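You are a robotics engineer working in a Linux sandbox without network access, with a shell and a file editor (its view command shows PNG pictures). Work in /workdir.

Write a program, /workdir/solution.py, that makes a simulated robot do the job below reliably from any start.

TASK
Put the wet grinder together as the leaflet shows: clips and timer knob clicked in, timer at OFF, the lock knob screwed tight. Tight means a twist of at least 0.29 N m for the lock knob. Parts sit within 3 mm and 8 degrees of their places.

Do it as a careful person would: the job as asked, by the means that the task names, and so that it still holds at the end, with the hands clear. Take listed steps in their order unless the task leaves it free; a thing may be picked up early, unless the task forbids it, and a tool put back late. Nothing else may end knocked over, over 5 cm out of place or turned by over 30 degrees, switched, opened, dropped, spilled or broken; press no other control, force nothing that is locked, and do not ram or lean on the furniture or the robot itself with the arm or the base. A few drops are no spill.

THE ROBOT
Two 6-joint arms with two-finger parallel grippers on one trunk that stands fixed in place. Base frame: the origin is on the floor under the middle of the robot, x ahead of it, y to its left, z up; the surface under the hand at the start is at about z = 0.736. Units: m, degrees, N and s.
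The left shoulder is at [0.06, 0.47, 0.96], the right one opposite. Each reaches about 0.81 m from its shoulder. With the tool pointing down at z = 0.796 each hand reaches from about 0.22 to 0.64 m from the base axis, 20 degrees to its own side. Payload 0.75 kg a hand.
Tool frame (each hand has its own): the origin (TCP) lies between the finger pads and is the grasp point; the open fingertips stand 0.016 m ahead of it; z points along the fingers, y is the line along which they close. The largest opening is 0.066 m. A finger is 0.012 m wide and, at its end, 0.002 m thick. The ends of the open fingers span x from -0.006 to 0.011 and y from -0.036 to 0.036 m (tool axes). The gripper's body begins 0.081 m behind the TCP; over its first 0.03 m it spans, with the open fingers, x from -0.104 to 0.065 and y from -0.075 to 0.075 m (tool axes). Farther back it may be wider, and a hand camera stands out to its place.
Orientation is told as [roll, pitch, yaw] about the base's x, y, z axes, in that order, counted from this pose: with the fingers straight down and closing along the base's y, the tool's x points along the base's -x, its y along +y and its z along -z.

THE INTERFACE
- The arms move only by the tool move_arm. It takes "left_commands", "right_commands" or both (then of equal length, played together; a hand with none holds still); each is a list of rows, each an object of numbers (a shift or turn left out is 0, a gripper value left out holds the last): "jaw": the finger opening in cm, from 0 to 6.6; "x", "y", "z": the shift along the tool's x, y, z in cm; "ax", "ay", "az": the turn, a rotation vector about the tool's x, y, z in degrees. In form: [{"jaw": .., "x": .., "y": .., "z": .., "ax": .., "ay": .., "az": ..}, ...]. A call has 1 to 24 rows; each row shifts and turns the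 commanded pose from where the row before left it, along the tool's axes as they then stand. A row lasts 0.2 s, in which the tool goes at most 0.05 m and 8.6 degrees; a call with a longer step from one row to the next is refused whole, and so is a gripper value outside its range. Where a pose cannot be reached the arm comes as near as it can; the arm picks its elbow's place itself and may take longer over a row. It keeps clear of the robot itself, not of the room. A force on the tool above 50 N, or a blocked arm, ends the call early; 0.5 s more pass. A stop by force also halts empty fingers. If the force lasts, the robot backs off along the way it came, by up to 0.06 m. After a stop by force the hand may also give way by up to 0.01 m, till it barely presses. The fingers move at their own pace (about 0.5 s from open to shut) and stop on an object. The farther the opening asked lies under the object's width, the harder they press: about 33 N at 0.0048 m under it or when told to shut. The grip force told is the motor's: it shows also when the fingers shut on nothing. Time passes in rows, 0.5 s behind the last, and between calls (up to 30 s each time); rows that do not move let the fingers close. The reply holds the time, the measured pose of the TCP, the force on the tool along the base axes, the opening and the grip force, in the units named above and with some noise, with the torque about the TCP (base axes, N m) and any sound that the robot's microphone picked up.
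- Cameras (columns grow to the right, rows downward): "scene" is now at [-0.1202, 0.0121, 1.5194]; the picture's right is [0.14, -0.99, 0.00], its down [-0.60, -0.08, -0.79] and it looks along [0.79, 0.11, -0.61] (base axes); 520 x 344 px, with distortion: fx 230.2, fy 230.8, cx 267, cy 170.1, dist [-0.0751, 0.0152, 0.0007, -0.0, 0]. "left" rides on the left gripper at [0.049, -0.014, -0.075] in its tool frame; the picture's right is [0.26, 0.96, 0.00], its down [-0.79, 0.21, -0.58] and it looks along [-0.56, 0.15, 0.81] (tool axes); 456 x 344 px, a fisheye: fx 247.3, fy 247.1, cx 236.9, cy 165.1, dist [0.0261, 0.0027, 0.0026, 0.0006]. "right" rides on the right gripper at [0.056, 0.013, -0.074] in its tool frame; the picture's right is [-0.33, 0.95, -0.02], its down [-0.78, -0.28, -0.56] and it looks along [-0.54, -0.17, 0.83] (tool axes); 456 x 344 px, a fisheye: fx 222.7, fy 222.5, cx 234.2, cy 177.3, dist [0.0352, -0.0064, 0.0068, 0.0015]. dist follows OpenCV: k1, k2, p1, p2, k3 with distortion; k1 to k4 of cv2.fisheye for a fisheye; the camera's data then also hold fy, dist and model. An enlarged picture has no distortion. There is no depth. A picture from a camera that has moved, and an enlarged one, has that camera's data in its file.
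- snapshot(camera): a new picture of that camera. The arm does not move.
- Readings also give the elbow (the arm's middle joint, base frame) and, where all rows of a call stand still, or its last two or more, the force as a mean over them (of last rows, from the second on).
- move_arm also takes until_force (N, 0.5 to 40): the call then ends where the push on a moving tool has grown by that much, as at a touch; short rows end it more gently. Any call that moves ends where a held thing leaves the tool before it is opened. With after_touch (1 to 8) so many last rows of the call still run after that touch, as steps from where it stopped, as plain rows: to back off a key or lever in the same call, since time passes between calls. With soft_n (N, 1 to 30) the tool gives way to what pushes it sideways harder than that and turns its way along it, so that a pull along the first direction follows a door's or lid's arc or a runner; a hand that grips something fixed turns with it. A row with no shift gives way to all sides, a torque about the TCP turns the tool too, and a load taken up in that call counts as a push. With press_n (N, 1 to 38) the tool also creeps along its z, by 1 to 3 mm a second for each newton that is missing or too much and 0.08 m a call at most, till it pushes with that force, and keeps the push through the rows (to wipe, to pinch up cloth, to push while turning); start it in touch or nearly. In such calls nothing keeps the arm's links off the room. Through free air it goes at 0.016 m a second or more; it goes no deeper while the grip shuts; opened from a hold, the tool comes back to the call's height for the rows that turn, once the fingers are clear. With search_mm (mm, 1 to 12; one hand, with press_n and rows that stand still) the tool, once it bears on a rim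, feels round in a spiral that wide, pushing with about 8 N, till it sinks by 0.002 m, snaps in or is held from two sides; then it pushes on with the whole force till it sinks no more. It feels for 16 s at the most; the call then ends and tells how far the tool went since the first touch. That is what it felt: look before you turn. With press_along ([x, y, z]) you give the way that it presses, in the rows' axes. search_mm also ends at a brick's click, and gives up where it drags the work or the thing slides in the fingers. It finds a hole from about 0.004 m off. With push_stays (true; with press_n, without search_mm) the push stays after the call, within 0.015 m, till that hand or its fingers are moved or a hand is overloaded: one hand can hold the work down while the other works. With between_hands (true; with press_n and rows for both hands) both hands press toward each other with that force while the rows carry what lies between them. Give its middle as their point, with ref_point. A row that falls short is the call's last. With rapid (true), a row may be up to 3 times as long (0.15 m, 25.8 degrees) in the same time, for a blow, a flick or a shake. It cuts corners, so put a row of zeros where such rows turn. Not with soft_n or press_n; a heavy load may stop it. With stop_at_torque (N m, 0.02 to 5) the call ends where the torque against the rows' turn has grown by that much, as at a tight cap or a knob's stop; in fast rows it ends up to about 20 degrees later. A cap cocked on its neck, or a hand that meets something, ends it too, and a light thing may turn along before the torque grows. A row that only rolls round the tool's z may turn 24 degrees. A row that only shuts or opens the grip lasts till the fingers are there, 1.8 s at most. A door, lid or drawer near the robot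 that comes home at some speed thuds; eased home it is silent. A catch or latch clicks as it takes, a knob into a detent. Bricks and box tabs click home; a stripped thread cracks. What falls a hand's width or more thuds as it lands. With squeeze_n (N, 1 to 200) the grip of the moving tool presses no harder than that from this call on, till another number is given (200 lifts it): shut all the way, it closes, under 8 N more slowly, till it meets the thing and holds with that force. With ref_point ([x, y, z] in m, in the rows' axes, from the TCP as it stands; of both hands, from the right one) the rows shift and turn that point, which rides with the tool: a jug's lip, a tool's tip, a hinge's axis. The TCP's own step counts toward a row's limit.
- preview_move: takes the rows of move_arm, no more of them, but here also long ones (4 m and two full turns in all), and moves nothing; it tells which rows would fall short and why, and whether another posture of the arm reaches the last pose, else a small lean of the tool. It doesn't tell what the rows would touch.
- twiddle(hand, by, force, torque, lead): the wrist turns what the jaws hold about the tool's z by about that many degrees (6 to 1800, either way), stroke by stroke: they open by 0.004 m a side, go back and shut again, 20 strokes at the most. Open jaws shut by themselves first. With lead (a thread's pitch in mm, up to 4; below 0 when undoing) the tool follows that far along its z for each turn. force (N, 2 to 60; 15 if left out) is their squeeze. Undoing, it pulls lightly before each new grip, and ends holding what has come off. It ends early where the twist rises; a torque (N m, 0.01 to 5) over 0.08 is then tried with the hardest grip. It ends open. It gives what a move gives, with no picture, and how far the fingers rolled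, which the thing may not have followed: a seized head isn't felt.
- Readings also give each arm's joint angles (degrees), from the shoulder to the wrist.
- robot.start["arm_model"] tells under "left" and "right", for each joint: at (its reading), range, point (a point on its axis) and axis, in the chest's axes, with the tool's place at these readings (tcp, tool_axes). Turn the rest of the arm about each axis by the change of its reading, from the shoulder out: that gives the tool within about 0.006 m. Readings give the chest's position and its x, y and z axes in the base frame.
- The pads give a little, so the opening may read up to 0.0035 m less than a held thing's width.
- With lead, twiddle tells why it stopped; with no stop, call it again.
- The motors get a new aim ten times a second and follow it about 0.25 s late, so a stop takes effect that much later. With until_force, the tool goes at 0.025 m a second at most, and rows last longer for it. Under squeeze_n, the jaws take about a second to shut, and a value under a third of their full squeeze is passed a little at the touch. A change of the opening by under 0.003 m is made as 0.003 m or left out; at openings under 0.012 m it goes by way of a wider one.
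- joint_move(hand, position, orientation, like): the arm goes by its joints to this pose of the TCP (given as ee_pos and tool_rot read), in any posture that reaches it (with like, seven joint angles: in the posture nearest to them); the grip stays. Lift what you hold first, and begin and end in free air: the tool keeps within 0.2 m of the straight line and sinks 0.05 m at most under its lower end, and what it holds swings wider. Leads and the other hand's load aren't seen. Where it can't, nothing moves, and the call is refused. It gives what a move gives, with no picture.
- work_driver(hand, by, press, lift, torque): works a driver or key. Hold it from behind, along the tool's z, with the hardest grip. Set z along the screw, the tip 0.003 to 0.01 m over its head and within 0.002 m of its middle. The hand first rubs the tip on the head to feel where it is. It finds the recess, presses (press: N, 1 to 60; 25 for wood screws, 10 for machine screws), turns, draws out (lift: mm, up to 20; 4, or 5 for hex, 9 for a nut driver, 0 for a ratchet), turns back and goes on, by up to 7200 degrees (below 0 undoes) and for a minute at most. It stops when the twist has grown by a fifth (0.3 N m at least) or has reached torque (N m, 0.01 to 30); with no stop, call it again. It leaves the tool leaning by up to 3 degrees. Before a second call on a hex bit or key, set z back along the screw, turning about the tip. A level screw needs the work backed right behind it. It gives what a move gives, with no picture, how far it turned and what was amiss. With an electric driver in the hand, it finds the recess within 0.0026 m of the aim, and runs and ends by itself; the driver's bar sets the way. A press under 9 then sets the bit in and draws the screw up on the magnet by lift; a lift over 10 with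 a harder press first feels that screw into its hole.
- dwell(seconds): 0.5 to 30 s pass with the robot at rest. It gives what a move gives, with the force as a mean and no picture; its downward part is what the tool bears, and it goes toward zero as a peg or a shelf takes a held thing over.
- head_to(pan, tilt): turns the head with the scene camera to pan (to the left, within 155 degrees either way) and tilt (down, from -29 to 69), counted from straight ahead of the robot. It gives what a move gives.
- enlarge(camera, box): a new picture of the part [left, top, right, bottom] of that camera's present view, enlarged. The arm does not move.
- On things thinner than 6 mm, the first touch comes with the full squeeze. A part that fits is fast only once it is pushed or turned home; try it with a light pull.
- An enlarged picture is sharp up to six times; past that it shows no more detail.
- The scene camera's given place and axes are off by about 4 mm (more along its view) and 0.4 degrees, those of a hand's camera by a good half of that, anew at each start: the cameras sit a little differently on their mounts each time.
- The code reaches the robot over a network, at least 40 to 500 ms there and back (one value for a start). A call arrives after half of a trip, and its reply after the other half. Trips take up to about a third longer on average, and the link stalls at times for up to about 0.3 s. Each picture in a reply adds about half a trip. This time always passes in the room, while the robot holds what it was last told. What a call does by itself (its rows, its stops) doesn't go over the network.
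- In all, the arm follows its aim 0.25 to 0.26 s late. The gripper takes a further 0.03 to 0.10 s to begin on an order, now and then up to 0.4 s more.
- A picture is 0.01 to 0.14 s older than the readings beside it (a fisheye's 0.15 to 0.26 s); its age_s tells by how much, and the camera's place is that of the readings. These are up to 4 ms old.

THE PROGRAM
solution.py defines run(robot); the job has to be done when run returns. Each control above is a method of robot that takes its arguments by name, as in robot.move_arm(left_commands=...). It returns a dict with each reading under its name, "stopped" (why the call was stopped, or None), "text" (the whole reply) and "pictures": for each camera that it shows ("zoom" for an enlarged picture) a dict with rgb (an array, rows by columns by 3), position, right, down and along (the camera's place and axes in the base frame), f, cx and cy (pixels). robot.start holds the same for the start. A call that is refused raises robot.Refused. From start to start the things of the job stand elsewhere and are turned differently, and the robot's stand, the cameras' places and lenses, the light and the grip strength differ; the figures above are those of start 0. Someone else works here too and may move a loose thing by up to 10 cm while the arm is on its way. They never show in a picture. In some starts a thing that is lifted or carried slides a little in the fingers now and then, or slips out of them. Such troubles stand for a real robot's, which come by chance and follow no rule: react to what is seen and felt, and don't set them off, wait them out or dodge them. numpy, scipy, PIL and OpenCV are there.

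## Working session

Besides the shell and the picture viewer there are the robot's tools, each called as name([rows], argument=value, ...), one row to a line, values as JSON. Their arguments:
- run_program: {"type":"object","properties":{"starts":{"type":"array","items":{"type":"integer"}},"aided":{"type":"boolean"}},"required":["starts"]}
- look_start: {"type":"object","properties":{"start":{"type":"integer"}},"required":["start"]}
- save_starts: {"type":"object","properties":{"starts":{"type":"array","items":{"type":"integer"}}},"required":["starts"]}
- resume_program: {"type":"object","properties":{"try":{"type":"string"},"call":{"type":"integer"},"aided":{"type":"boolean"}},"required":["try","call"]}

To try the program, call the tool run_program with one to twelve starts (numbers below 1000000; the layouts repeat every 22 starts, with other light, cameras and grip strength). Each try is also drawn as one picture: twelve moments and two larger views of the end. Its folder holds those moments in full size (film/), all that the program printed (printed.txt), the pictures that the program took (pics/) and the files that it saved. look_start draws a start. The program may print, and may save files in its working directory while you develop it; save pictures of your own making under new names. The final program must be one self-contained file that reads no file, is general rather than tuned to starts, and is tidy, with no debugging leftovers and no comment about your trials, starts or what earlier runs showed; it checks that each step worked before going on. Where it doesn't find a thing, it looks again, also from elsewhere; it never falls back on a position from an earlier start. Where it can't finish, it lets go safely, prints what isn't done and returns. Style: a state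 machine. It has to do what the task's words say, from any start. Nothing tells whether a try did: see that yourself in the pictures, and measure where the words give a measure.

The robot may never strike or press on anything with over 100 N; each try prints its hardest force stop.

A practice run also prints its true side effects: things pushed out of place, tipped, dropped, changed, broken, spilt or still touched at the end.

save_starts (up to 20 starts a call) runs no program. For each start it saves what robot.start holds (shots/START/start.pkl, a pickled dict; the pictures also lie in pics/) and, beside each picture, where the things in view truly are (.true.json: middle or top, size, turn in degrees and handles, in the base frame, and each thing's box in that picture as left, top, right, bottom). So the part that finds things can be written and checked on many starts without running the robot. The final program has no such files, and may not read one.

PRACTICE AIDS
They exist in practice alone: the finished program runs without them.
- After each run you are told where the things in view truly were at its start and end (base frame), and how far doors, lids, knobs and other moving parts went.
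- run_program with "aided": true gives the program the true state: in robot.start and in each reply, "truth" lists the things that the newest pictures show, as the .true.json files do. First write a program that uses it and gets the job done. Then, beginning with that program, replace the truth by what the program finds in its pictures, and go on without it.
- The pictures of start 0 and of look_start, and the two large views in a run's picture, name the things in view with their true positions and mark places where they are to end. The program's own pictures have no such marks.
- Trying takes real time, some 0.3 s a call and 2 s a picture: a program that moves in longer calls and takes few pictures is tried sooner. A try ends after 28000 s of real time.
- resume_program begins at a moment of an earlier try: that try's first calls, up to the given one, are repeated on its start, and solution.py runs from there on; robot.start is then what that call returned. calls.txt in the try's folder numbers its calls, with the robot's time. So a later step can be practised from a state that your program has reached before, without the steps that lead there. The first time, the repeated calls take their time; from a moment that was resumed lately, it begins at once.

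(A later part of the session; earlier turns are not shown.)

View /tmp/m.png

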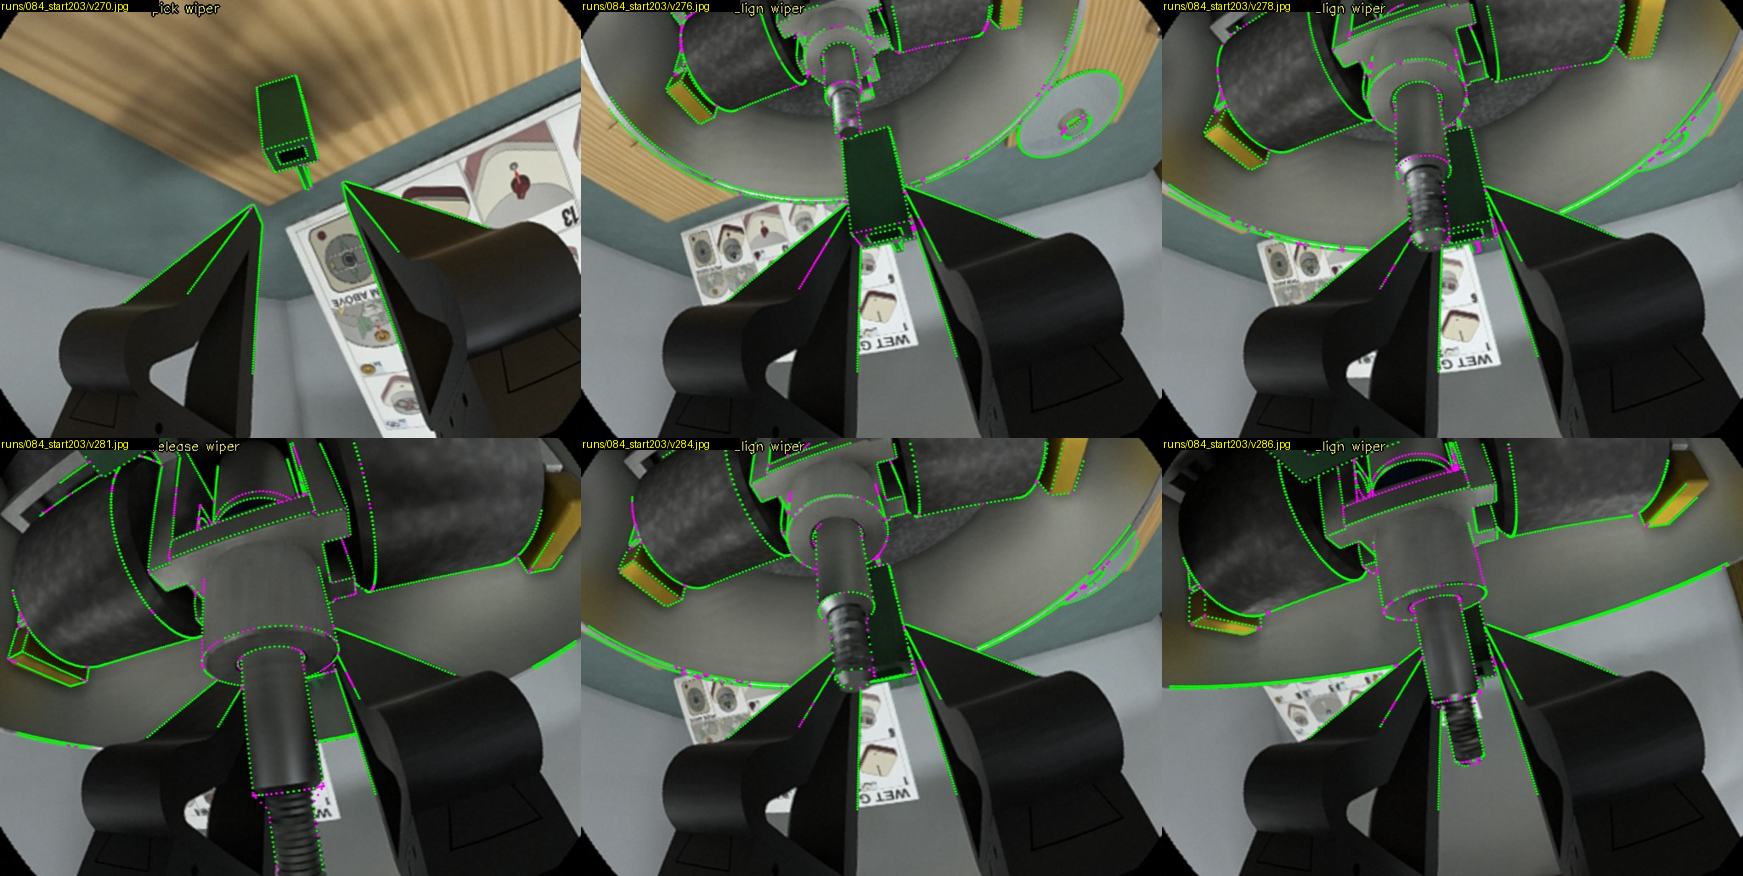

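```bash
cd /workdir && wc -l src/*.py && cat src/50_scene.py
```

```text
   282 src/10_geometry.py
   199 src/20_models.py
   403 src/30_vision.py
   317 src/40_arm.py
   447 src/50_scene.py
   457 src/60_planner.py
   704 src/70_job.py
  2809 total


# ---------------------------------------------------------------- finding things

CELL = 4 * MM
GRID = np.stack(np.meshgrid(np.arange(0.18, 0.92, CELL), np.arange(-0.64, 0.64, CELL), 0.0, indexing="ij"), -1)[:, :, 0]
CUBE = np.array([(x, y, z) for x in (-1, 1) for y in (-1, 1) for z in (-1, 1)])


class Palette:
    """Sorts colours by their log ratios of red and of blue to green."""
    NAMES = ("wood", "table", "grey", "yellow", "red", "blue", "green")

    def __init__(self):
        self.centres = np.array([(0.23, -0.45), (-0.16, -0.16), (0.03, -0.08), (0.27, -1.15), (0.85, -0.25),
                                 (-0.42, 0.38), (-0.46, -0.55)])
        self.widths = np.array([(0.07, 0.1), (0.06, 0.08), (0.06, 0.08), (0.1, 0.3), (0.25, 0.3), (0.2, 0.2), (0.15, 0.15)])
        self.wood_light = 165.0

    def classify(self, rgb):
        tone = np.log(rgb + 5)
        hue = tone[..., [0, 2]] - tone[..., 1:2]
        odds = np.exp(-0.5 * (((hue[..., None, :] - self.centres) / self.widths) ** 2).sum(-1)) / self.widths.prod(1)
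        return hue, odds / (odds.sum(-1, keepdims=True) + 1e-9)

    def adapt(self, rgb):
        """Takes on the light and the colour cast of a picture of the table."""
        rgb = rgb[rgb.max(-1) > 70]
        for _ in range(3):
            hue, shares = self.classify(rgb)
            for k in range(3):
                self.centres[k] = np.average(hue, axis=0, weights=shares[:, k] + 1e-9)
        self.wood_light = np.average(rgb.max(-1), weights=shares[:, 0] + 1e-9)

    def share(self, colour, rgb):
        if colour == "glare":
            return rgb[..., :2].min(-1) > 235
        shares = self.classify(rgb)[1]
        low, high = {"dark": (-1, 0.55), "grey": (0.2, 1.1), "white": (0.62, 9)}.get(colour, (None, None))
        if low is None:
            return shares[..., self.NAMES.index(colour)]
        light = rgb.max(-1) / self.wood_light
        return shares[..., 2] * np.clip(0.5 + 4 * np.minimum(light - low, high - light), 0, 1)


class Eye:
    """A camera that takes whole and enlarged pictures."""

    def __init__(self, robot, name, camera):
        self.robot, self.name, self.camera = robot, name, camera
        self.lens = View(robot.start["pictures"][name], camera)
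        self.palette = Palette()

    def whole(self):
        return View(self.robot.snapshot(camera=self.name)["pictures"][self.name], self.camera)

    def zoom(self, points):
        uv = self.lens.project(points)
        low = np.clip(uv.min(0), 0, self.lens.size - 30)
        high = np.clip(uv.max(0), low + 30, self.lens.size)
        reply = self.robot.enlarge(camera=self.name, box=np.r_[low, high].tolist())
        return View(reply["pictures"]["zoom"], self.camera)

    def close_up(self, point, radius):
        return self.zoom(point + radius * (CUBE * [1, 1, 0]) @ self.camera.world[:3, :3].T)


class Scene:
    """Where the table, the boards and the parts are."""

    def __init__(self, robot, belief, arms):
        self.robot, self.belief, self.arms = robot, belief, arms
        self.parts = [Part(kind) for kind in catalogue() for _ in range(max(1, len(kind.seats)))]
        self.base, self.drum, self.cradle = (self.named(name)[0] for name in ("base", "drum", "cradle"))
        self.table = Body(Shape(box(100, 1200, -900, 900, -200, 0, drawn=False)))
        belief.put(self.table, None, pose((0, 0, 0.74)), spread((0, 0, 8), 0))
        self.deck = Body(DECK)
        self.boards = []
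        self.helper = None  # the arm that holds the work down while the other works
        self.sides = {arm: self.table.at + (0.57, arm.sign * 0.29, 0) for arm in arms}
        self.front = None  # the table's near edge, as a line that gives x for y
        self.palette = Palette()
        self.head = Eye(robot, "scene", Frame())
        self.eyes = {arm: Eye(robot, arm.side, arm.camera) for arm in arms}

    def named(self, name):
        return [part for part in self.parts if part.name == name]

    def known(self, *without):
        return [part for part in self.parts if part.found and part not in without]

    def screens(self):
        """All that can stand in the way of a look."""
        return self.known() + [body for arm in self.arms for body in arm.fingers]

    def obstacles(self, *without):
        hand = [self.helper.palm, *self.helper.fingers] if self.helper else []
        return self.known(*without) + self.boards + [self.table, self.deck] + hand

    def in_drum(self, point):
        return self.drum.done and np.linalg.norm((point - self.drum.at) * FLAT) < 0.09

    def supports(self, part):
        """What the part can lie on, from the table up, each with its height."""
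        tops = [(self.table, 0)] + [(board, BOARD) for board in self.boards]
        tops += [(body, TOPS[body.name]) for body in self.known(part) if body.name in TOPS]
        return sorted(((body, body.point(top * MM * UP)[2]) for body, top in tops), key=lambda support: support[1])

    def ground(self, points, part=None, brink=3 * MM):
        """The points let down onto what is under them, or onto a board whose edge is nearer than the brink."""
        points = np.array(points, float)
        for body, height in self.supports(part):
            margin = brink if body in self.boards else 3 * MM
            points[body.distance(points * FLAT + (height - 4 * MM) * UP, margin + MM) < margin, 2] = height
        return points

    def grounded(self, part, T, eye):
        """A pose moved along the line of sight onto the highest support that is then under it."""
        middle, bottom = apply(T, part.shape.middle), apply(T, part.cloud())[:, 2].min()
        for _, height in self.supports(part)[::-1]:
            shift = (middle - eye) * (height - bottom) / (middle - eye)[2]
            if abs(self.ground([middle + shift], part, part.footing)[0, 2] - height) < MM:
                break
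        return shifted(T, shift)

    # the table and the boards

    def overview(self):
        return self.head.zoom(GRID[[0, -1]][:, [0, 160, -1]].reshape(-1, 3) + (self.table.at[2] + 0.02) * UP)

    def survey(self, pan):
        """Finds the base, which tells the table's height and the size of the parts, and then all else."""
        self.robot.head_to(pan=pan, tilt=47)
        told = camera_pose(self.robot.snapshot(camera="scene")["pictures"]["scene"])
        self.belief.put(self.head.camera, None, told, spread(5, 0.4))
        wide = self.overview()
        self.palette.adapt(sample(wide.rgb, wide.project(self.ground(GRID[30:140, 40:-40]))))
        self.map_table(wide)
        for wanted in ([self.base], self.parts):
            self.search(self.head, wide, wanted)
            if not self.base.found:
                raise Trouble("the base is not to be seen")
            self.map_table(wide)

    def map_table(self, view):
        level = GRID + self.table.at[2] * UP
        rgb = sample(view.rgb, view.project(level))
        green = self.palette.share("table", rgb) > 0.5
        green &= rgb[..., 1] > 0.62 * np.median(rgb[green, 1])
        green = cv2.morphologyEx(green.astype(np.uint8), cv2.MORPH_OPEN, np.ones((2, 7)))
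        self.table_area = cv2.fillConvexPoly(0 * green, cv2.convexHull(cv2.findNonZero(green)), 1) > 0
        y, x = GRID[0, 60:-60, 1], GRID[self.table_area.argmax(0)[60:-60], 0, 0]
        self.front = np.polyfit(y, x, 1)

        wood = self.palette.share("wood", sample(view.rgb, view.project(level + BOARD * MM * UP))) > 0.5
        wood[wood] = view.unhidden(level[wood] + BOARD * MM * UP, [self.base] * self.base.found)
        wood = cv2.morphologyEx((wood & self.table_area).astype(np.uint8), cv2.MORPH_OPEN, np.ones((3, 3)))
        _, patches = cv2.connectedComponents(wood)
        wood &= np.bincount(patches.ravel())[patches] > 24
        self.boards = []
        for side in (-1, 1):
            cells = GRID[(wood > 0) & (side * (GRID[..., 1] - self.corridor(wood)) > 0)]
            if len(cells) > 300:
                corners = cv2.boxPoints(cv2.minAreaRect(np.float32(cells[:, :2] / MM)))
                shape = Shape(Block([(x, y, z) for x, y in corners for z in (-100, BOARD)], drawn=False))
                self.boards.append(Body(shape, parent=self.table))

    @staticmethod
    def corridor(wood):
        """The y that parts the wood into a left and a right board."""
        y, split = GRID[wood > 0, 1], 0.0
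        for _ in range(5):
            if y.min() < split < y.max():
                split = (np.percentile(y[y < split], 90) + np.percentile(y[y > split], 10)) / 2
        return split

    # parts

    def unexplained(self, part, view):
        """The ground's cells, and those in front of which is something unknown and not much larger than the part."""
        ground = self.ground(GRID, part) + 3 * MM * UP
        rgb = sample(view.rgb, view.project(ground))
        strange = self.palette.share("wood", rgb) + self.palette.share("table", rgb) < 0.7
        strange[strange] = view.unhidden(ground[strange], self.screens())
        low = ground[..., 2] < self.table.at[2] + 0.015
        if part.shape.reach < 0.12:
            large = cv2.blur(np.float32(strange & low), (20, 20)) > 0.85
            strange &= cv2.dilate(np.uint8(large), np.ones((23, 23))) == 0
        return ground, strange & self.table_area & (part.handled | low)

    def candidates(self, part, view):
        """Spots of the ground, best first, over which a patch has the part's colour and size."""
        ground, strange = self.unexplained(part, view)
        share = self.palette.share(part.kind.colour, sample(view.rgb, view.project(ground))) * strange
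        width = np.sqrt(part.shape.half[0] * part.shape.half[1]) / CELL
        patch = cv2.GaussianBlur(share, (0, 0), 0.6 * width) - 0.8 * cv2.GaussianBlur(share, (0, 0), 1.5 * width)
        peaks = (patch == cv2.dilate(patch, np.ones((5, 5)))) & (patch > max(0.03, 0.2 * patch.max()))
        spots = ground[peaks][np.argsort(-patch[peaks])[:9 if part.kind.tint < 0.2 else 5]] - 3 * MM * UP
        sight = view.camera.at - spots
        return spots + sight * [1, 1, 0] / sight[:, 2:] * min(part.shape.half.min(), BASE_TOP * MM)

    def guesses(self, part, view, spot):
        """Poses near a spot, best first, in which the part's outline meets edges."""
        pixel, reach, scored = view.pixel_size(spot), part.shape.reach, []
        blur = float(np.clip(round(0.03 * reach / pixel), 1, 5))
        leans = [UPRIGHT] + [turn(angle * DEG) for turn in (rot_x, rot_y) for angle in (-16, 16) if self.in_drum(spot)]
        sizes = (0.965, 1.035, 1) if part is self.base else (1,)
        rests = part.kind.rests[:2] if part.name == "clip" and self.in_drum(spot) else part.kind.rests
        for size, rest in [(size, lean @ rest) for size in sizes for lean in leans for rest in rests]:
            part.parent, part.scale = None, size * self.belief.scale
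            for yaw in np.arange(0, part.kind.period(rest), 6 if reach > 0.08 else 12):
                part.T = part.resting(spot, rot_z(yaw * DEG) @ rest)
                _, uv, normals = view.outline(part, self.known(), 2 * blur + 1)
                if len(uv) > 10:
                    shift, score = view.best_shift(uv, normals, int((8 * MM + 0.4 * reach) / pixel), blur)
                    moved = view.project(part.middle + np.diag([MM, MM, 0]))
                    by = np.linalg.solve((moved[:2] - moved[2]).T / MM, shift)
                    scored.append((score, shifted(part.T, np.r_[by, 0])))
        best = []
        for score, T in sorted(scored, key=lambda entry: -entry[0]):
            if all(np.linalg.norm(difference(T, other)[3:]) > 40 * DEG for other in best):
                best.append(T)
        return [self.grounded(part, T, view.camera.at) for T in best[:2 + len(leans)]]

    def try_pose(self, part, view, T):
        """Fits the part from a pose on the ground; gives how well edges and colour bear it out."""
        radius = part.footing if part.shape.reach < 0.08 else 6 * MM
        around = self.ground(apply(T, part.shape.middle) + radius * CUBE, part)[:, 2]
        uneven = np.ptp(around) > MM or self.in_drum(T[:3, 3])
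        rise = 6 if uneven else 1.5 if part.name == "stone" else 0.4
        tilt = 10 if uneven and part.last_seen else 0.3
        self.belief.put(part, self.table, inverse(self.table.T) @ T, spread((20, 20, rise), (tilt, tilt, 15)))
        match, = self.belief.fit([(view, part)], self.screens(), (9, 6, 4, 3, 2)[2 * (part.shape.reach < 0.08):])
        fitting = min(self.tinted(part, view) / part.kind.tint, self.apart(part, view) / 0.4)
        hidden = len(view.outline(part)[0]) - match.count
        if part is self.base and not self.stub_shows(view):
            fitting = min(fitting, 0.6)
        refuted = sum(np.linalg.norm(point - part.at) < 6 * MM for point in part.last_seen)
        score = match.score * match.count / (match.count + 4 + 0.3 * hidden) * min(1.0, fitting) * 0.85 ** refuted
        return 0.0 if self.implausible(part) or score > 0.4 and self.bared(part, view) > 0.42 else score

    def implausible(self, part):
        """Whether a part would be inside another, or high over the table though no hand has lifted it."""
        points = apply(part.world, part.cloud())
        aloft = not part.handled and points[:, 2].min() > self.table.at[2] + 0.05
        return aloft or any(other.distance(part.middle[None], MM)[0] < -2 * MM or (other.distance(points, MM) < MM).mean() > 0.7
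                            for other in self.known(part))

    def tinted(self, part, view, *also):
        """The share of the part that shows in its colour."""
        rgb = view.colours(part, self.screens())
        return sum(self.palette.share(colour, rgb).sum() for colour in (part.kind.colour, *also)) / (len(rgb) + 1)

    def stub_shows(self, view):
        """Whether the base has its dark timer stub where its pose would put it."""
        inner, outer = (np.median(sample(view.rgb, view.project(self.base.point(MM * (STUB + r * Round.spokes(1, 0.3))))))
                        for r in (4.5, 11))
        return inner < 0.7 * outer

    def apart(self, part, view):
        """The share of the ground around a part that shows bare, as it does not around a picture of the part."""
        ring = self.ground(part.middle + (part.shape.reach + 4 * MM) * Round.spokes(1, 0.15), part)
        ring = ring[view.unhidden(ring + MM * UP, self.screens() + [part])]
        rgb = sample(view.rgb, view.project(ring))
        bare = self.palette.share("wood", rgb) + self.palette.share("table", rgb)
        return np.maximum(bare, ring[:, 2] > self.table.at[2] + 0.02).sum() / (len(ring) + 0.1)

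    def trial(self, part, view, T):
        """The score and the pose that a fit from a pose would give."""
        memory = self.belief.remember()
        result = self.try_pose(part, view, T), view, part.world
        self.belief.recall(memory)
        return result

    @staticmethod
    def rivals(part, view, T):
        """Turned or shifted poses that are easily mistaken for a given one."""
        angles = [a for a in (-12, 12, 90, 180, 270) if abs(a) < part.kind.period(UPRIGHT)]
        pivots = [apply(T, part.shape.middle), T[:3, 3]][:1 + (np.linalg.norm(part.shape.middle[:2]) > MM)]
        aside = 0.1 * part.shape.reach * unit((T[:3, 3] - view.camera.at) * FLAT)
        return [about(pivot, rot_z(a * DEG)) @ T for pivot in pivots for a in angles] + [shifted(T, s * aside) for s in (-1, 1)]

    def search(self, eye, wide, wanted):
        """Looks for those of the wanted parts that are missing."""
        ground = self.ground(GRID[self.table_area][::3])
        self.palette = eye.palette = Palette()
        self.palette.adapt(sample(wide.rgb, wide.project(ground[wide.shows(wide.project(ground))])))
        views = []
        for part in sorted((p for p in wanted if not p.found), key=lambda p: -p.shape.reach):
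            part.found = bool(part.lost_at_seat and self.in_seat(part, eye) or self.on_ground(part, eye, wide, views))

    def on_ground(self, part, eye, wide, views):
        """Whether a missing part shows lying somewhere. The close-ups that this takes are added to the views."""
        best, reach = (0, None, None), part.shape.reach
        for spot in self.candidates(part, wide):
            middle = spot + part.shape.half[2] * UP
            radius = max(1.15 * reach, reach + 0.02, 0.15 * np.linalg.norm(middle - eye.camera.at))
            view = next((v for v, r in views if r < 1.4 * radius
                         and v.shows(v.project(middle), 1.1 * reach / v.pixel_size(middle))), None)
            if view is None:
                view = eye.close_up(middle, radius)
                views.append((view, radius))
            best = max([best] + [self.trial(part, view, T) for T in self.guesses(part, view, spot)], key=first)
            if best[0] > 0.55:
                break
        before = 0.25
        while best[0] > before + 0.03:
            before, view, T = best
            best = max([best] + [self.trial(part, view, rival) for rival in self.rivals(part, view, T)], key=first)
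        score, view, T = best
        found = score > (0.68 if part is self.base else 0.44)
        if found:
            self.try_pose(part, view, self.grounded(part, T, view.camera.at))
            self.read_mark(part, view)
            note("found", part.name, float(score), float(self.bared(part, view)), part.at)
        return found

    def in_seat(self, part, eye):
        """Whether a part shows in its seat."""
        memory, self.palette = self.belief.remember(), eye.palette
        self.belief.put(part, part.seat.parent, part.seat.T, spread((2, 2, 3), 3))
        if eye.lens.shows(eye.lens.project(part.middle)):
            view = eye.close_up(part.middle, part.shape.reach + 0.04)
            match = self.belief.observe(view, [part], self.screens(), []).get(part)
            note("in seat", part.name, match and match.score, self.tinted(part, view), self.bared(part, view))
            if match and match.score > 0.5 and self.tinted(part, view) > part.kind.tint and self.bared(part, view) < 0.34:
                return True
        self.belief.recall(memory)
        return False

    def bared(self, part, view):
        """How clearly the edges show that the part should hide."""
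        others, scores = [body for body in self.screens() if body is not part], []
        for body in self.known(part):
            points, uv, normals = view.outline(body, others)
            scores += list(view.agreement(uv, normals)[part.hides(body.point(points), view.camera.at)]) if len(uv) else []
        return sum(scores) / (len(scores) + 30)

    def hiding_places(self, part):
        """Where the hands should look for a part that the head does not see."""
        top = self.base.point(BASE_TOP * MM * UP)
        places = part.last_seen[-1:] + part.last_seen[:-1][:1]
        for arm, side in self.sides.items():
            places += [top + (x, arm.sign * 0.06, 0) for x in (0.06, -0.06)] + [side + (x, 0, 0) for x in (0.15, -0.1)]
        return self.ground(places)

    def read_mark(self, part, view):
        """Turns the timer knob round if its white mark shows on the other half of its fin."""
        if part.name == "timer knob":
            points = part.point(np.array([(s * x, y, 24.6) for s in (1, -1) for y in (-1.5, 0, 1.5) for x in range(5, 12)]) * MM)
            if view.unhidden(points, self.screens()).all() and unit(part.local(view.camera.at))[2] > 0.4:
                ahead, behind = sample(view.rgb, view.project(points))[:, 1].reshape(2, 3, -1).mean(2).max(1)
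                if behind > 1.3 * ahead:
                    part.T = part.T @ pose(R=rot_z(np.pi))

    # looking from a hand

    def calibrate_camera(self, arm):
        """Finds how the camera sits on its hand from where it shows the fingers."""
        view = self.eyes[arm].lens
        start = self.belief.sweep(view, arm.fingers, arm.fingers)
        self.belief.fit([(view, finger) for finger in arm.fingers], arm.fingers, (6, 4, 3, 2, 1.5), start)

    def look(self, arm, lead=(), view=None):
        """Updates the belief from a picture of a hand's camera; gives the parts that are not where they were expected."""
        view, self.palette = view or self.eyes[arm].whole(), self.eyes[arm].palette
        groups = [[part for part in lead if (part is arm.held) == held] for held in (False, True)]
        bodies = [self.drum] if arm.held is self.drum else self.known()  # glimpses through the drum's bore mislead
        amiss = self.amiss(view, self.belief.observe(view, bodies, self.screens(), groups))
        for part in set(lead) - set(amiss):
            self.read_mark(part, view)
        return amiss

    def watch(self, arm):
        """Sees from the head where a hand has a part that blocks its own camera's view."""
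        view = self.head.close_up(arm.held.at - 0.06 * UP, 0.27)
        self.belief.observe(view, [arm.held, self.base], self.screens() + [arm.palm], [[arm.held]])

    def inspect(self, arm, part, *beside):
        """Looks at a part that may have been nudged or lie tilted; tells whether it is there."""
        view, memory, results = self.eyes[arm].whole(), self.belief.remember(), []
        for handicap, doubt in ((0, spread((1, 1, 0.2), (0.2, 0.2, 2))), (0.15, spread((5, 5, 3), (12, 12, 8)))):
            self.belief.recall(memory)
            self.belief.loosen(part, doubt)
            there = (self.base if part.done else part) not in self.look(arm, [part, *beside], view)
            score = Match(view, part, self.screens(), 1).score - handicap
            results.append((there and (score > 0.35 or not handicap), score, self.belief.remember()))
            if part.done or score > 0.6:
                break
        there, _, memory = max(results, key=lambda result: result[:2])
        self.belief.recall(memory)
        return there

    def inspect_held(self, arm, view):
        """Sees how a part lies in the fingers, where it may have slid down or turned; gives the parts that are amiss."""
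        part, memory, results = arm.held, self.belief.remember(), []
        tiny = part.name == "clip"  # too little of it shows to tell much
        usual = spread((0.8, 0.2, 0.6), 1) if tiny else spread((1.2, 0.2, 1.2), (1, 4, 1))
        for handicap, drop, doubt in ((0, 0, usual), (0.15, 4.5, usual), (0.18, 9, usual), (0.2, 0, spread((5, 0.3, 5), (4, 15, 4)))):
            self.belief.recall(memory)
            arm.grip.T = start = shifted(arm.grip.T, -drop * MM * arm.hand.world[2, :3] * [1, 0, 1])
            self.belief.loosen(arm.grip, doubt)
            amiss = self.look(arm, (part, part.seat.parent), view)
            strayed = np.linalg.norm(difference(arm.grip.T, start)[:3]) / max(doubt[0], 1.2 * MM)
            merit = Match(view, part, self.screens(), 1).score + view.purity(part, arm.fingers) - 0.04 * strayed ** 2
            results.append((part not in amiss, merit - handicap * (1 + tiny), amiss, self.belief.remember()))
            if results[-1][1] > 1.45:
                break
        note("held", np.array([result[1] for result in results]) * 100)
        *_, amiss, memory = max(results, key=lambda result: result[:2])
        self.belief.recall(memory)
        return amiss

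    def amiss(self, view, matches):
        built = {part: match.count * (match.score - SEEN) for part, match in matches.items() if part.done and part.name != "stone"}
        turned = self.cradle in built and matches[self.cradle].count * (matches[self.cradle].score - 0.42) < -25
        amiss = [self.base] * int(sum(built.values()) < -8 or turned)
        grips = [arm.grip for arm in self.arms]
        colourless = [part for part in self.named("clip") if part in matches and part.parent not in grips
                      and self.tinted(part, view, "wood", "glare") < 0.45]
        return amiss + [part for part, match in matches.items() if not part.done and (match.score < SEEN or part in colourless)]

    def check_base(self):
        """Looks whether the base has moved, and finds it again if it has."""
        view = self.head.close_up(self.base.middle, 0.3)
        built, memory, fits = [part for part in self.parts if part.done], self.belief.remember(), []
        for shift, turn in ((0.5, 0.3), (15, 4), (45, 10)):
            self.belief.recall(memory)
            self.belief.loosen(self.base, spread((shift, shift, 0), (0, 0, turn)))
            matches = self.belief.observe(view, built, self.screens(), [])
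            fits.append((sum(match.count * match.score for match in matches.values()) - shift, self.belief.remember()))
            if self.base in matches and matches[self.base].score > 0.7:
                break
        self.belief.recall(max(fits, key=first)[1])
        if self.cradle in matches:
            self.check_cradle(view)

    def check_cradle(self, view):
        """Finds how far the cradle is turned on the shaft."""
        cradle, screens = self.cradle, self.screens() + [arm.palm for arm in self.arms]
        start, fits = cradle.T, [(0.25, cradle.T)]
        for angle in range(-90, 90, 3):
            cradle.T = start @ pose(R=rot_z(angle * DEG))
            _, uv, normals = view.outline(cradle, screens)
            fits.append((view.agreement(uv, normals, 1).sum() / (len(uv) + 20) + 0.05 * (angle == 0), cradle.T))
        cradle.T = max(fits, key=first)[1]
        self.belief.loosen(cradle, spread(0, (0, 0, 3 * (cradle.T is not start))))
```

```bash
cd /workdir && sed -n 1,330p src/70_job.py
```

```text
# ---------------------------------------------------------------- the job

PATIENCE = 10  # setbacks allowed for one part
TIGHT = 0.29  # N m: the twist that the lock knob needs
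FULL_SQUEEZE = 200


def note(*words):
    pass


class Job:
    """A state machine: each state is a method that does one step, checks it and returns the next state."""

    def __init__(self, robot):
        self.robot = robot
        self.belief, self.ear = Belief(), Ear()
        self.arms = [Arm(robot, side, self.belief, self.ear) for side in ("left", "right")]
        self.scene = Scene(robot, self.belief, self.arms)
        self.planner = Planner(self.scene)
        self.todo = self.scene.parts[1:]
        self.stage = self.survey  # the state from which the work is taken up again after a setback
        self.arm = self.plan = None
        self.bearing = None  # the pose of the hand that was chosen for setting the held part down
        self.spin = 0.0  # the turn that the cradle or the lock knob is to get
        self.setbacks = self.rounds = self.presses = self.catches = self.pulls = self.retries = 0

    @property
    def part(self):
        return self.todo[0]

    def run(self, state=None):
        state = state or self.survey
        while state and self.setbacks < PATIENCE + 7:
            try:
                state = self.step(state)
            except (Trouble, self.robot.Refused) as trouble:
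                print(trouble)
                self.setbacks += 1
                state = self.recover if self.setbacks < PATIENCE + 4 else self.give_up
        print("Not put on: " + ", ".join(part.name for part in self.todo) if self.todo else "The grinder is put together.")

    def step(self, state):
        return state()

    # moves and looks that several states use

    @staticmethod
    def home(arm):
        return tool_pose((0.25, arm.sign * 0.44, 1.08), 0, 0)

    def nearer(self, point):
        return self.arms[int(point[1] < self.scene.base.at[1])]

    def use(self, arm):
        """Only one arm is over the table at a time."""
        if self.arm not in (None, arm):
            self.travel(self.home(self.arm), lift=HOVER)
            self.arm.jump(self.arm.joints(self.home(self.arm)))
        self.arm = arm

    def travel(self, goal, jaw=None, lift=0.0):
        way = self.planner.route(self.arm, goal, self.arm.width if jaw is None else jaw, lift)
        self.arm.follow(np.vstack([way, way[-1:]]), jaw=jaw, jaw_row=len(way) // 2)

    def rise(self, by=HOVER, **how):
        self.arm.slide(self.arm.above(self.arm.hand.world, by), **how)

    def look(self, *lead, view=None):
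        """Looks from the working hand; tells whether the first of the given parts is where it was expected."""
        amiss = self.scene.look(self.arm, lead, view)
        return not any((self.scene.base if part.done else part) in amiss for part in lead[:1])

    def peer(self, target, distance, turn=0, tilt=5, spin=0):
        """Turns the working hand's camera on a place; tells whether the arm could."""
        arm, camera = self.arm, self.arm.camera.T
        R = tool_pose(target, heading_of(target - arm.root[:3, 3]) + turn * DEG, tilt * DEG)[:3, :3] @ rot_z(spin * DEG)
        goal = arm.leaned(pose(target - R @ (camera[:3, 3] + distance * camera[:3, 2]), R), 35 * DEG)
        free = leeway(arm.joints(goal)) > 0 and crowding(arm, goal, WIDEST, self.scene.obstacles()) == 0
        if free:
            self.travel(goal, jaw=WIDEST)
        return free

    def miss(self, goal):
        """Where the fingertips are against where a pose would have them."""
        return apply(self.arm.hand.world, FINGERTIP) - apply(goal, FINGERTIP)

    def settle(self, goal, tolerance=1.3 * MM, tries=3):
        for _ in range(tries):
            aim = self.arm.spared(goal)
            turn = np.linalg.norm(difference(aim, self.arm.hand.world)[3:])
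            if np.linalg.norm(self.miss(aim) * [1, 1, 0.5]) < tolerance and turn < DEG:
                return
            self.correct(aim)

    def correct(self, goal):
        self.travel(goal) if self.arm.load > LIGHT or self.arm.q[2] < 44 * DEG else self.arm.slide(goal)

    def jolt(self):
        """After a touch, the base may have slid, and the cradle turned if the hand is near it."""
        self.belief.loosen(self.scene.base, spread((1, 1, 0), (0, 0, 0.4)))
        if self.scene.cradle.done and np.linalg.norm((self.arm.hand.at - self.scene.base.at) * FLAT) < 0.095:
            self.belief.loosen(self.scene.cradle, spread((0.3, 0.3, 0), (0.3, 0.3, 5)))

    def close_on(self, plan, squeeze=FULL_SQUEEZE, gap=PICK_GAP):
        """Comes down on a part from above, after a last look, and shuts the fingers on it."""
        self.use(plan.arm)
        arm, part = plan.arm, plan.part
        clear = apply(part.world, part.cloud())[:, 2].max() + 12 * MM - apply(plan.hand, FINGERTIP)[2]
        for height in sorted({max(clear, HOVER), np.clip(clear, HOVER, 50 * MM)}, reverse=True):
            self.travel(plan.over(height), jaw=plan.width + gap)
            if not self.scene.inspect(arm, part):
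                part.lose()
                raise Trouble(f"the {part.name} is not where it was")
            if (np.abs(difference(part.world @ plan.grip, plan.hand)) > spread(30, (8, 8, 25))).any():
                raise Trouble(f"the {part.name} lies another way")
        self.settle(plan.over(HOVER), 4 * MM, 1)
        arm.slide(plan.over(0.5 * MM))
        self.grasp(plan, squeeze)

    def grasp(self, plan, squeeze):
        arm, part, goal = plan.arm, plan.part, plan.over(0)
        threaded = part.name == "lock knob" and part.seated()
        tolerance = (2.5 if threaded else 1.5) * MM
        self.settle(goal, tolerance, 2)
        note("at grip", self.miss(goal) / MM)
        if np.linalg.norm(self.miss(goal)) < 3 * tolerance:
            arm.set_jaw(0, squeeze_n=squeeze)
            note("width", arm.width / MM, plan.width / MM)
            if -5 * MM < arm.width - plan.width < (1.5 + 0.3 * self.setbacks) * MM:
                return
            part.lose()
        raise Trouble(f"the fingers did not get hold of the {part.name}")

    def check_held(self):
        if abs(self.arm.width - self.plan.width) > 6 * MM:
            self.arm.held, self.stage = None, self.choose
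            self.part.lose()
            raise Trouble(f"the {self.part.name} has slipped out of the fingers")

    def look_at_held(self):
        """Sees where the grinder stands and how the part lies in the fingers; tells whether that could be made out."""
        arm, part, scene = self.arm, self.part, self.scene
        self.check_held()
        view = scene.eyes[arm].whole()
        amiss = scene.inspect_held(arm, view)
        if scene.base in amiss:
            scene.check_base()
            amiss = scene.look(arm, (part, part.seat.parent), view)
        if part.name == "clip" and part not in amiss:
            self.belief.loosen(arm.grip, spread((0.5, 0.1, 0.5), (0.3, 1, 0.3)))
            self.look(scene.cradle, view=scene.eyes[arm].close_up(part.middle, 0.035))
        if part is scene.drum and part not in amiss:
            scene.watch(arm)
        return part not in amiss

    def destination(self):
        """Where the held part is to go, a little aside after a failed try."""
        tries = self.setbacks + self.catches
        return shifted(self.part.goal, 0.9 * MM * rot_z(2.4 * tries)[0] * (tries > 1))

    def placing(self, where):
        """The hand's pose, with the least turn from the chosen one, that brings the held part to a pose."""
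        poses = where @ self.part.sized(self.part.kind.alike) @ self.arm.hand.seen_from(self.part)
        return self.arm.leaned(poses[np.argmax((poses[:, :3, :3] * self.bearing[:3, :3]).sum((1, 2)))], 33 * DEG)

    def let_go(self, place):
        """Leaves the held part at a place and looks whether it stays there."""
        arm, part = self.arm, self.part
        play, proud = (1.5, part.kind.proud) if place is part.seat else (20, 0)
        offset = np.clip(part.offset(place), -spread((play, play, 0), (0, 0, 180)), spread((play, play, proud), (0, 0, 180)))
        doubt = spread((1.5, 0.5, 0.7), 1) if part.name == "clip" and proud else spread((1.5, 1.5, 0.2 + proud / 5), (0.5, 0.5, 2))
        self.belief.put(part, place.parent, nudged(place.T, offset), doubt)
        poised = part.name == "clip" and place is part.seat and not self.ear.snapped  # the least move of the hand may upset it
        if part.mass < HEAVY and not poised:
            arm.relax()
        arm.held, self.stage, opening = None, self.choose, self.plan.width + RELEASE_GAP
        arm.set_jaw(opening) if part.mass < SLIGHT else arm.follow(arm.q[None], jaw=opening, free=False)
        self.jolt()
        for _ in range(2):
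            self.rise()
            if self.scene.inspect(arm, part, place.parent):
                return
        part.lose()

    def skittish(self):
        """Whether the held part is light and goes onto the cradle, which turns away if it is touched amiss."""
        return self.part.kind.on == "cradle" and self.arm.load < LIGHT

    def lower(self, goal, room, step):
        """Lowers the held part to a pose; tells whether it got there.

        Where it catches, a weighty part is wiggled, and a light one is raised and tried a little aside.
        """
        arm, part, aim = self.arm, self.part, goal
        outside = part.offset(part.seat)[2] > part.entry - 3 * MM
        for attempt in range(3 if arm.load > LIGHT else 1 if self.skittish() and outside else 7):
            height = self.miss(goal)[2]
            if attempt and arm.load > LIGHT:
                aim = shifted(aim, -0.6 * np.clip(self.miss(goal) * FLAT, -3 * MM, 3 * MM))
                touching, radius = shifted(aim, (height - MM) * UP), 1.2 * MM * attempt
                arm.push(np.array([arm.joints(arm.swayed(touching, radius * way)) for way in Round.spokes(1, 0.8)]), -UP)
            elif attempt:
                aim = shifted(goal, 1.5 * MM * rot_z(2.4 * attempt)[0])
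                arm.push(arm.line(shifted(aim, (height + 5 * MM) * UP), 3 * MM), 0)
            arm.push(arm.line(shifted(aim, -2 * MM * UP), step), -2 * UP)
            note("insert", attempt, self.miss(goal) / MM, arm.force)
            if self.miss(goal)[2] < room or self.ear.snapped:
                return True
        return False

    def snug(self, goal):
        """Draws a clip in its slot toward its stone, since farther out it would topple into the drum."""
        arm, inward = self.arm, -self.part.seat.world[:3, 0]
        for force in (1, 3, 5):
            if not self.ear.snapped and (self.miss(goal) @ inward < 0.3 * MM or self.miss(goal)[2] > 2.5 * MM):
                arm.push(arm.line(shifted(goal, (inward - UP) * MM), MM), force * inward - (1.5 + 0.4 * force) * UP)
                note("snug", force, self.miss(goal) @ inward / MM, self.miss(goal) / MM, arm.force)

    def skew(self):
        """How far the cradle is turned from where the leaflet shows it."""
        return self.scene.cradle.offset(self.scene.cradle.seat)[5]

    def swing(self, start, angle):
        """Postures that take the hand from a pose round the shaft."""
        hub = self.scene.base.point(SHAFT_TIP * MM * UP)
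        shares = eased(int(abs(angle) / (7 * DEG)) + 3)
        return np.array([self.arm.joints(about(hub, rot_z(share * angle)) @ start) for share in shares])

    def touch(self, goal):
        """Brings the shut fingertips down onto what they meet in a pose."""
        over = self.arm.above(goal, 10 * MM)
        self.travel(over, jaw=0)
        self.settle(over)
        self.arm.push(self.arm.line(shifted(goal, -5 * MM * UP), 5 * MM), -4 * UP)

    def press(self, goal, most=46):
        """Presses down harder and harder till something snaps.

        The hand works against its own sliding, and urges a clip toward its stone so that it does not topple.
        """
        arm, before, slid = self.arm, 4, np.zeros(3)
        inward, touched = -self.part.seat.world[:3, 0] * (self.part.name == "clip"), self.miss(goal)
        for force in (force for force in (14, 21, 27, 32, 37, 42, 46) if force <= most):
            q = arm.joints(shifted(goal, self.miss(goal)[2] * UP))
            q[1:3] = arm.q[1:3]
            urge = 0.07 * force * inward - np.clip(1.5 * slid / MM, -5, 5)
            arm.push(np.array([q, q]), np.outer([(before + force) / 2, force], -UP) + urge)
            before, slid = force, (self.miss(goal) - touched) * FLAT
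            note("press", force, self.miss(goal) / MM, arm.force, slid / MM, float(slid @ inward / MM))
            strained = arm.aim is None or np.linalg.norm(arm.force) > 44 and not self.scene.helper
            if self.ear.snapped or strained or slid @ inward < -3 * MM or np.linalg.norm(self.miss(goal)) > 9 * MM:
                break
        arm.relax()

    def dismiss_helper(self):
        helper = self.scene.helper
        if helper:
            self.use(helper)
            self.scene.helper = None
            helper.relax()
            self.rise(jaw=0.04, jaw_row=2, free=False)
            helper.aim = None  # a stop of the other hand makes the robot drop this one's aim as well
            self.jolt()
            self.look(self.scene.cradle)

    # states: getting ready

    def survey(self):
        for arm in self.arms:
            self.scene.calibrate_camera(arm)
            arm.jump(arm.joints(self.home(arm)))
        self.scene.survey(pan=2 * self.setbacks * (-1) ** self.setbacks)
        self.planner.uneven = [stone.at for stone in self.scene.named("stone")]
        return self.calibrate

    def calibrate(self):
        """Learns how each hand truly stands against its readings from looks at the things on the table."""
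        scene, self.stage = self.scene, self.calibrate
        for arm in self.arms:
            self.use(arm)
            near = np.mean([p.at for p in scene.known(scene.base) if arm.sign * p.at[1] > 0] or [scene.sides[arm]], axis=0)
            top = scene.base.point(BASE_TOP * MM * UP)
            for view in ((near, 0.33, 0, -10), (near, 0.3, 50, 20, 70), (near, 0.3, -50, 20, -70), (top, 0.32, 0, 10)):
                if self.peer(*view):
                    self.look()
        return self.pull_base

    def pull_base(self):
        """Draws the base by its shaft toward the table's edge, where the hands can reach down into the drum."""
        base, self.stage = self.scene.base, self.pull_base
        shift = self.planner.base_shift(0.012 * (self.pulls > 0)) if self.pulls < 6 else None
        plan = shift is not None and self.planner.pulling(shift, self.arm)
        if not plan:
            self.setbacks, self.stage = 0, self.choose
            return self.choose
        self.pulls += 1
        self.close_on(plan, gap=2 * PICK_GAP)
        arm, before = self.arm, base.at
        self.tow(plan, shift)
        arm.set_jaw(plan.width + 2 * PICK_GAP)
        self.jolt()
        arm.slide(shifted(arm.hand.world, 0.02 * UP - 0.07 * arm.hand.world[:3, 2]), 25 * MM)
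        if not self.look(base):
            raise Trouble("the base has not followed the hand")
        self.pulls += 3 * (np.linalg.norm(base.at - before) < 10 * MM)
        return self.pull_base

    def tow(self, plan, shift):
        """Draws the base step by step; where it lags behind, harder and with a little lift."""
        arm, base, reach, extra = self.arm, self.scene.base, 25 * MM, np.zeros(3)
        for k in range(7):
            step = shift * min(1, reach / np.linalg.norm(shift))
            before, way = arm.tip(arm.hand.world), self.planner.towing(arm, step)
            if len(way) < 4:
                return
            arm.push(way, 12 * unit(step) + extra + max(extra @ unit(step), 0) * UP, gentle=True)
            note("force", arm.force, arm.q / DEG)
            arm.relax()
            after, lost = arm.tip(arm.hand.world), arm.width < plan.width - 5 * MM
            moved, lag = (after - before) * FLAT, (arm.tip(arm.pose_at(way[-1])) - after) * FLAT
            reach, extra = 25 * MM + np.linalg.norm(moved), np.clip(extra + 0.35 * lag / MM, -6, 6)
            base.T = shifted(base.T, moved / (1 + lost))
            self.belief.loosen(base, spread([4, 4, 0] + lost * np.abs(moved) / (3 * MM), (0, 0, 4)))
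            self.look(base)
            note("pulled", arm.side, step / MM, moved / MM, extra, yaw_of(base.world) / DEG)
            shift = self.planner.base_shift(0.008)
            if shift is None or lost or k and np.linalg.norm(moved) < 3 * MM:
```

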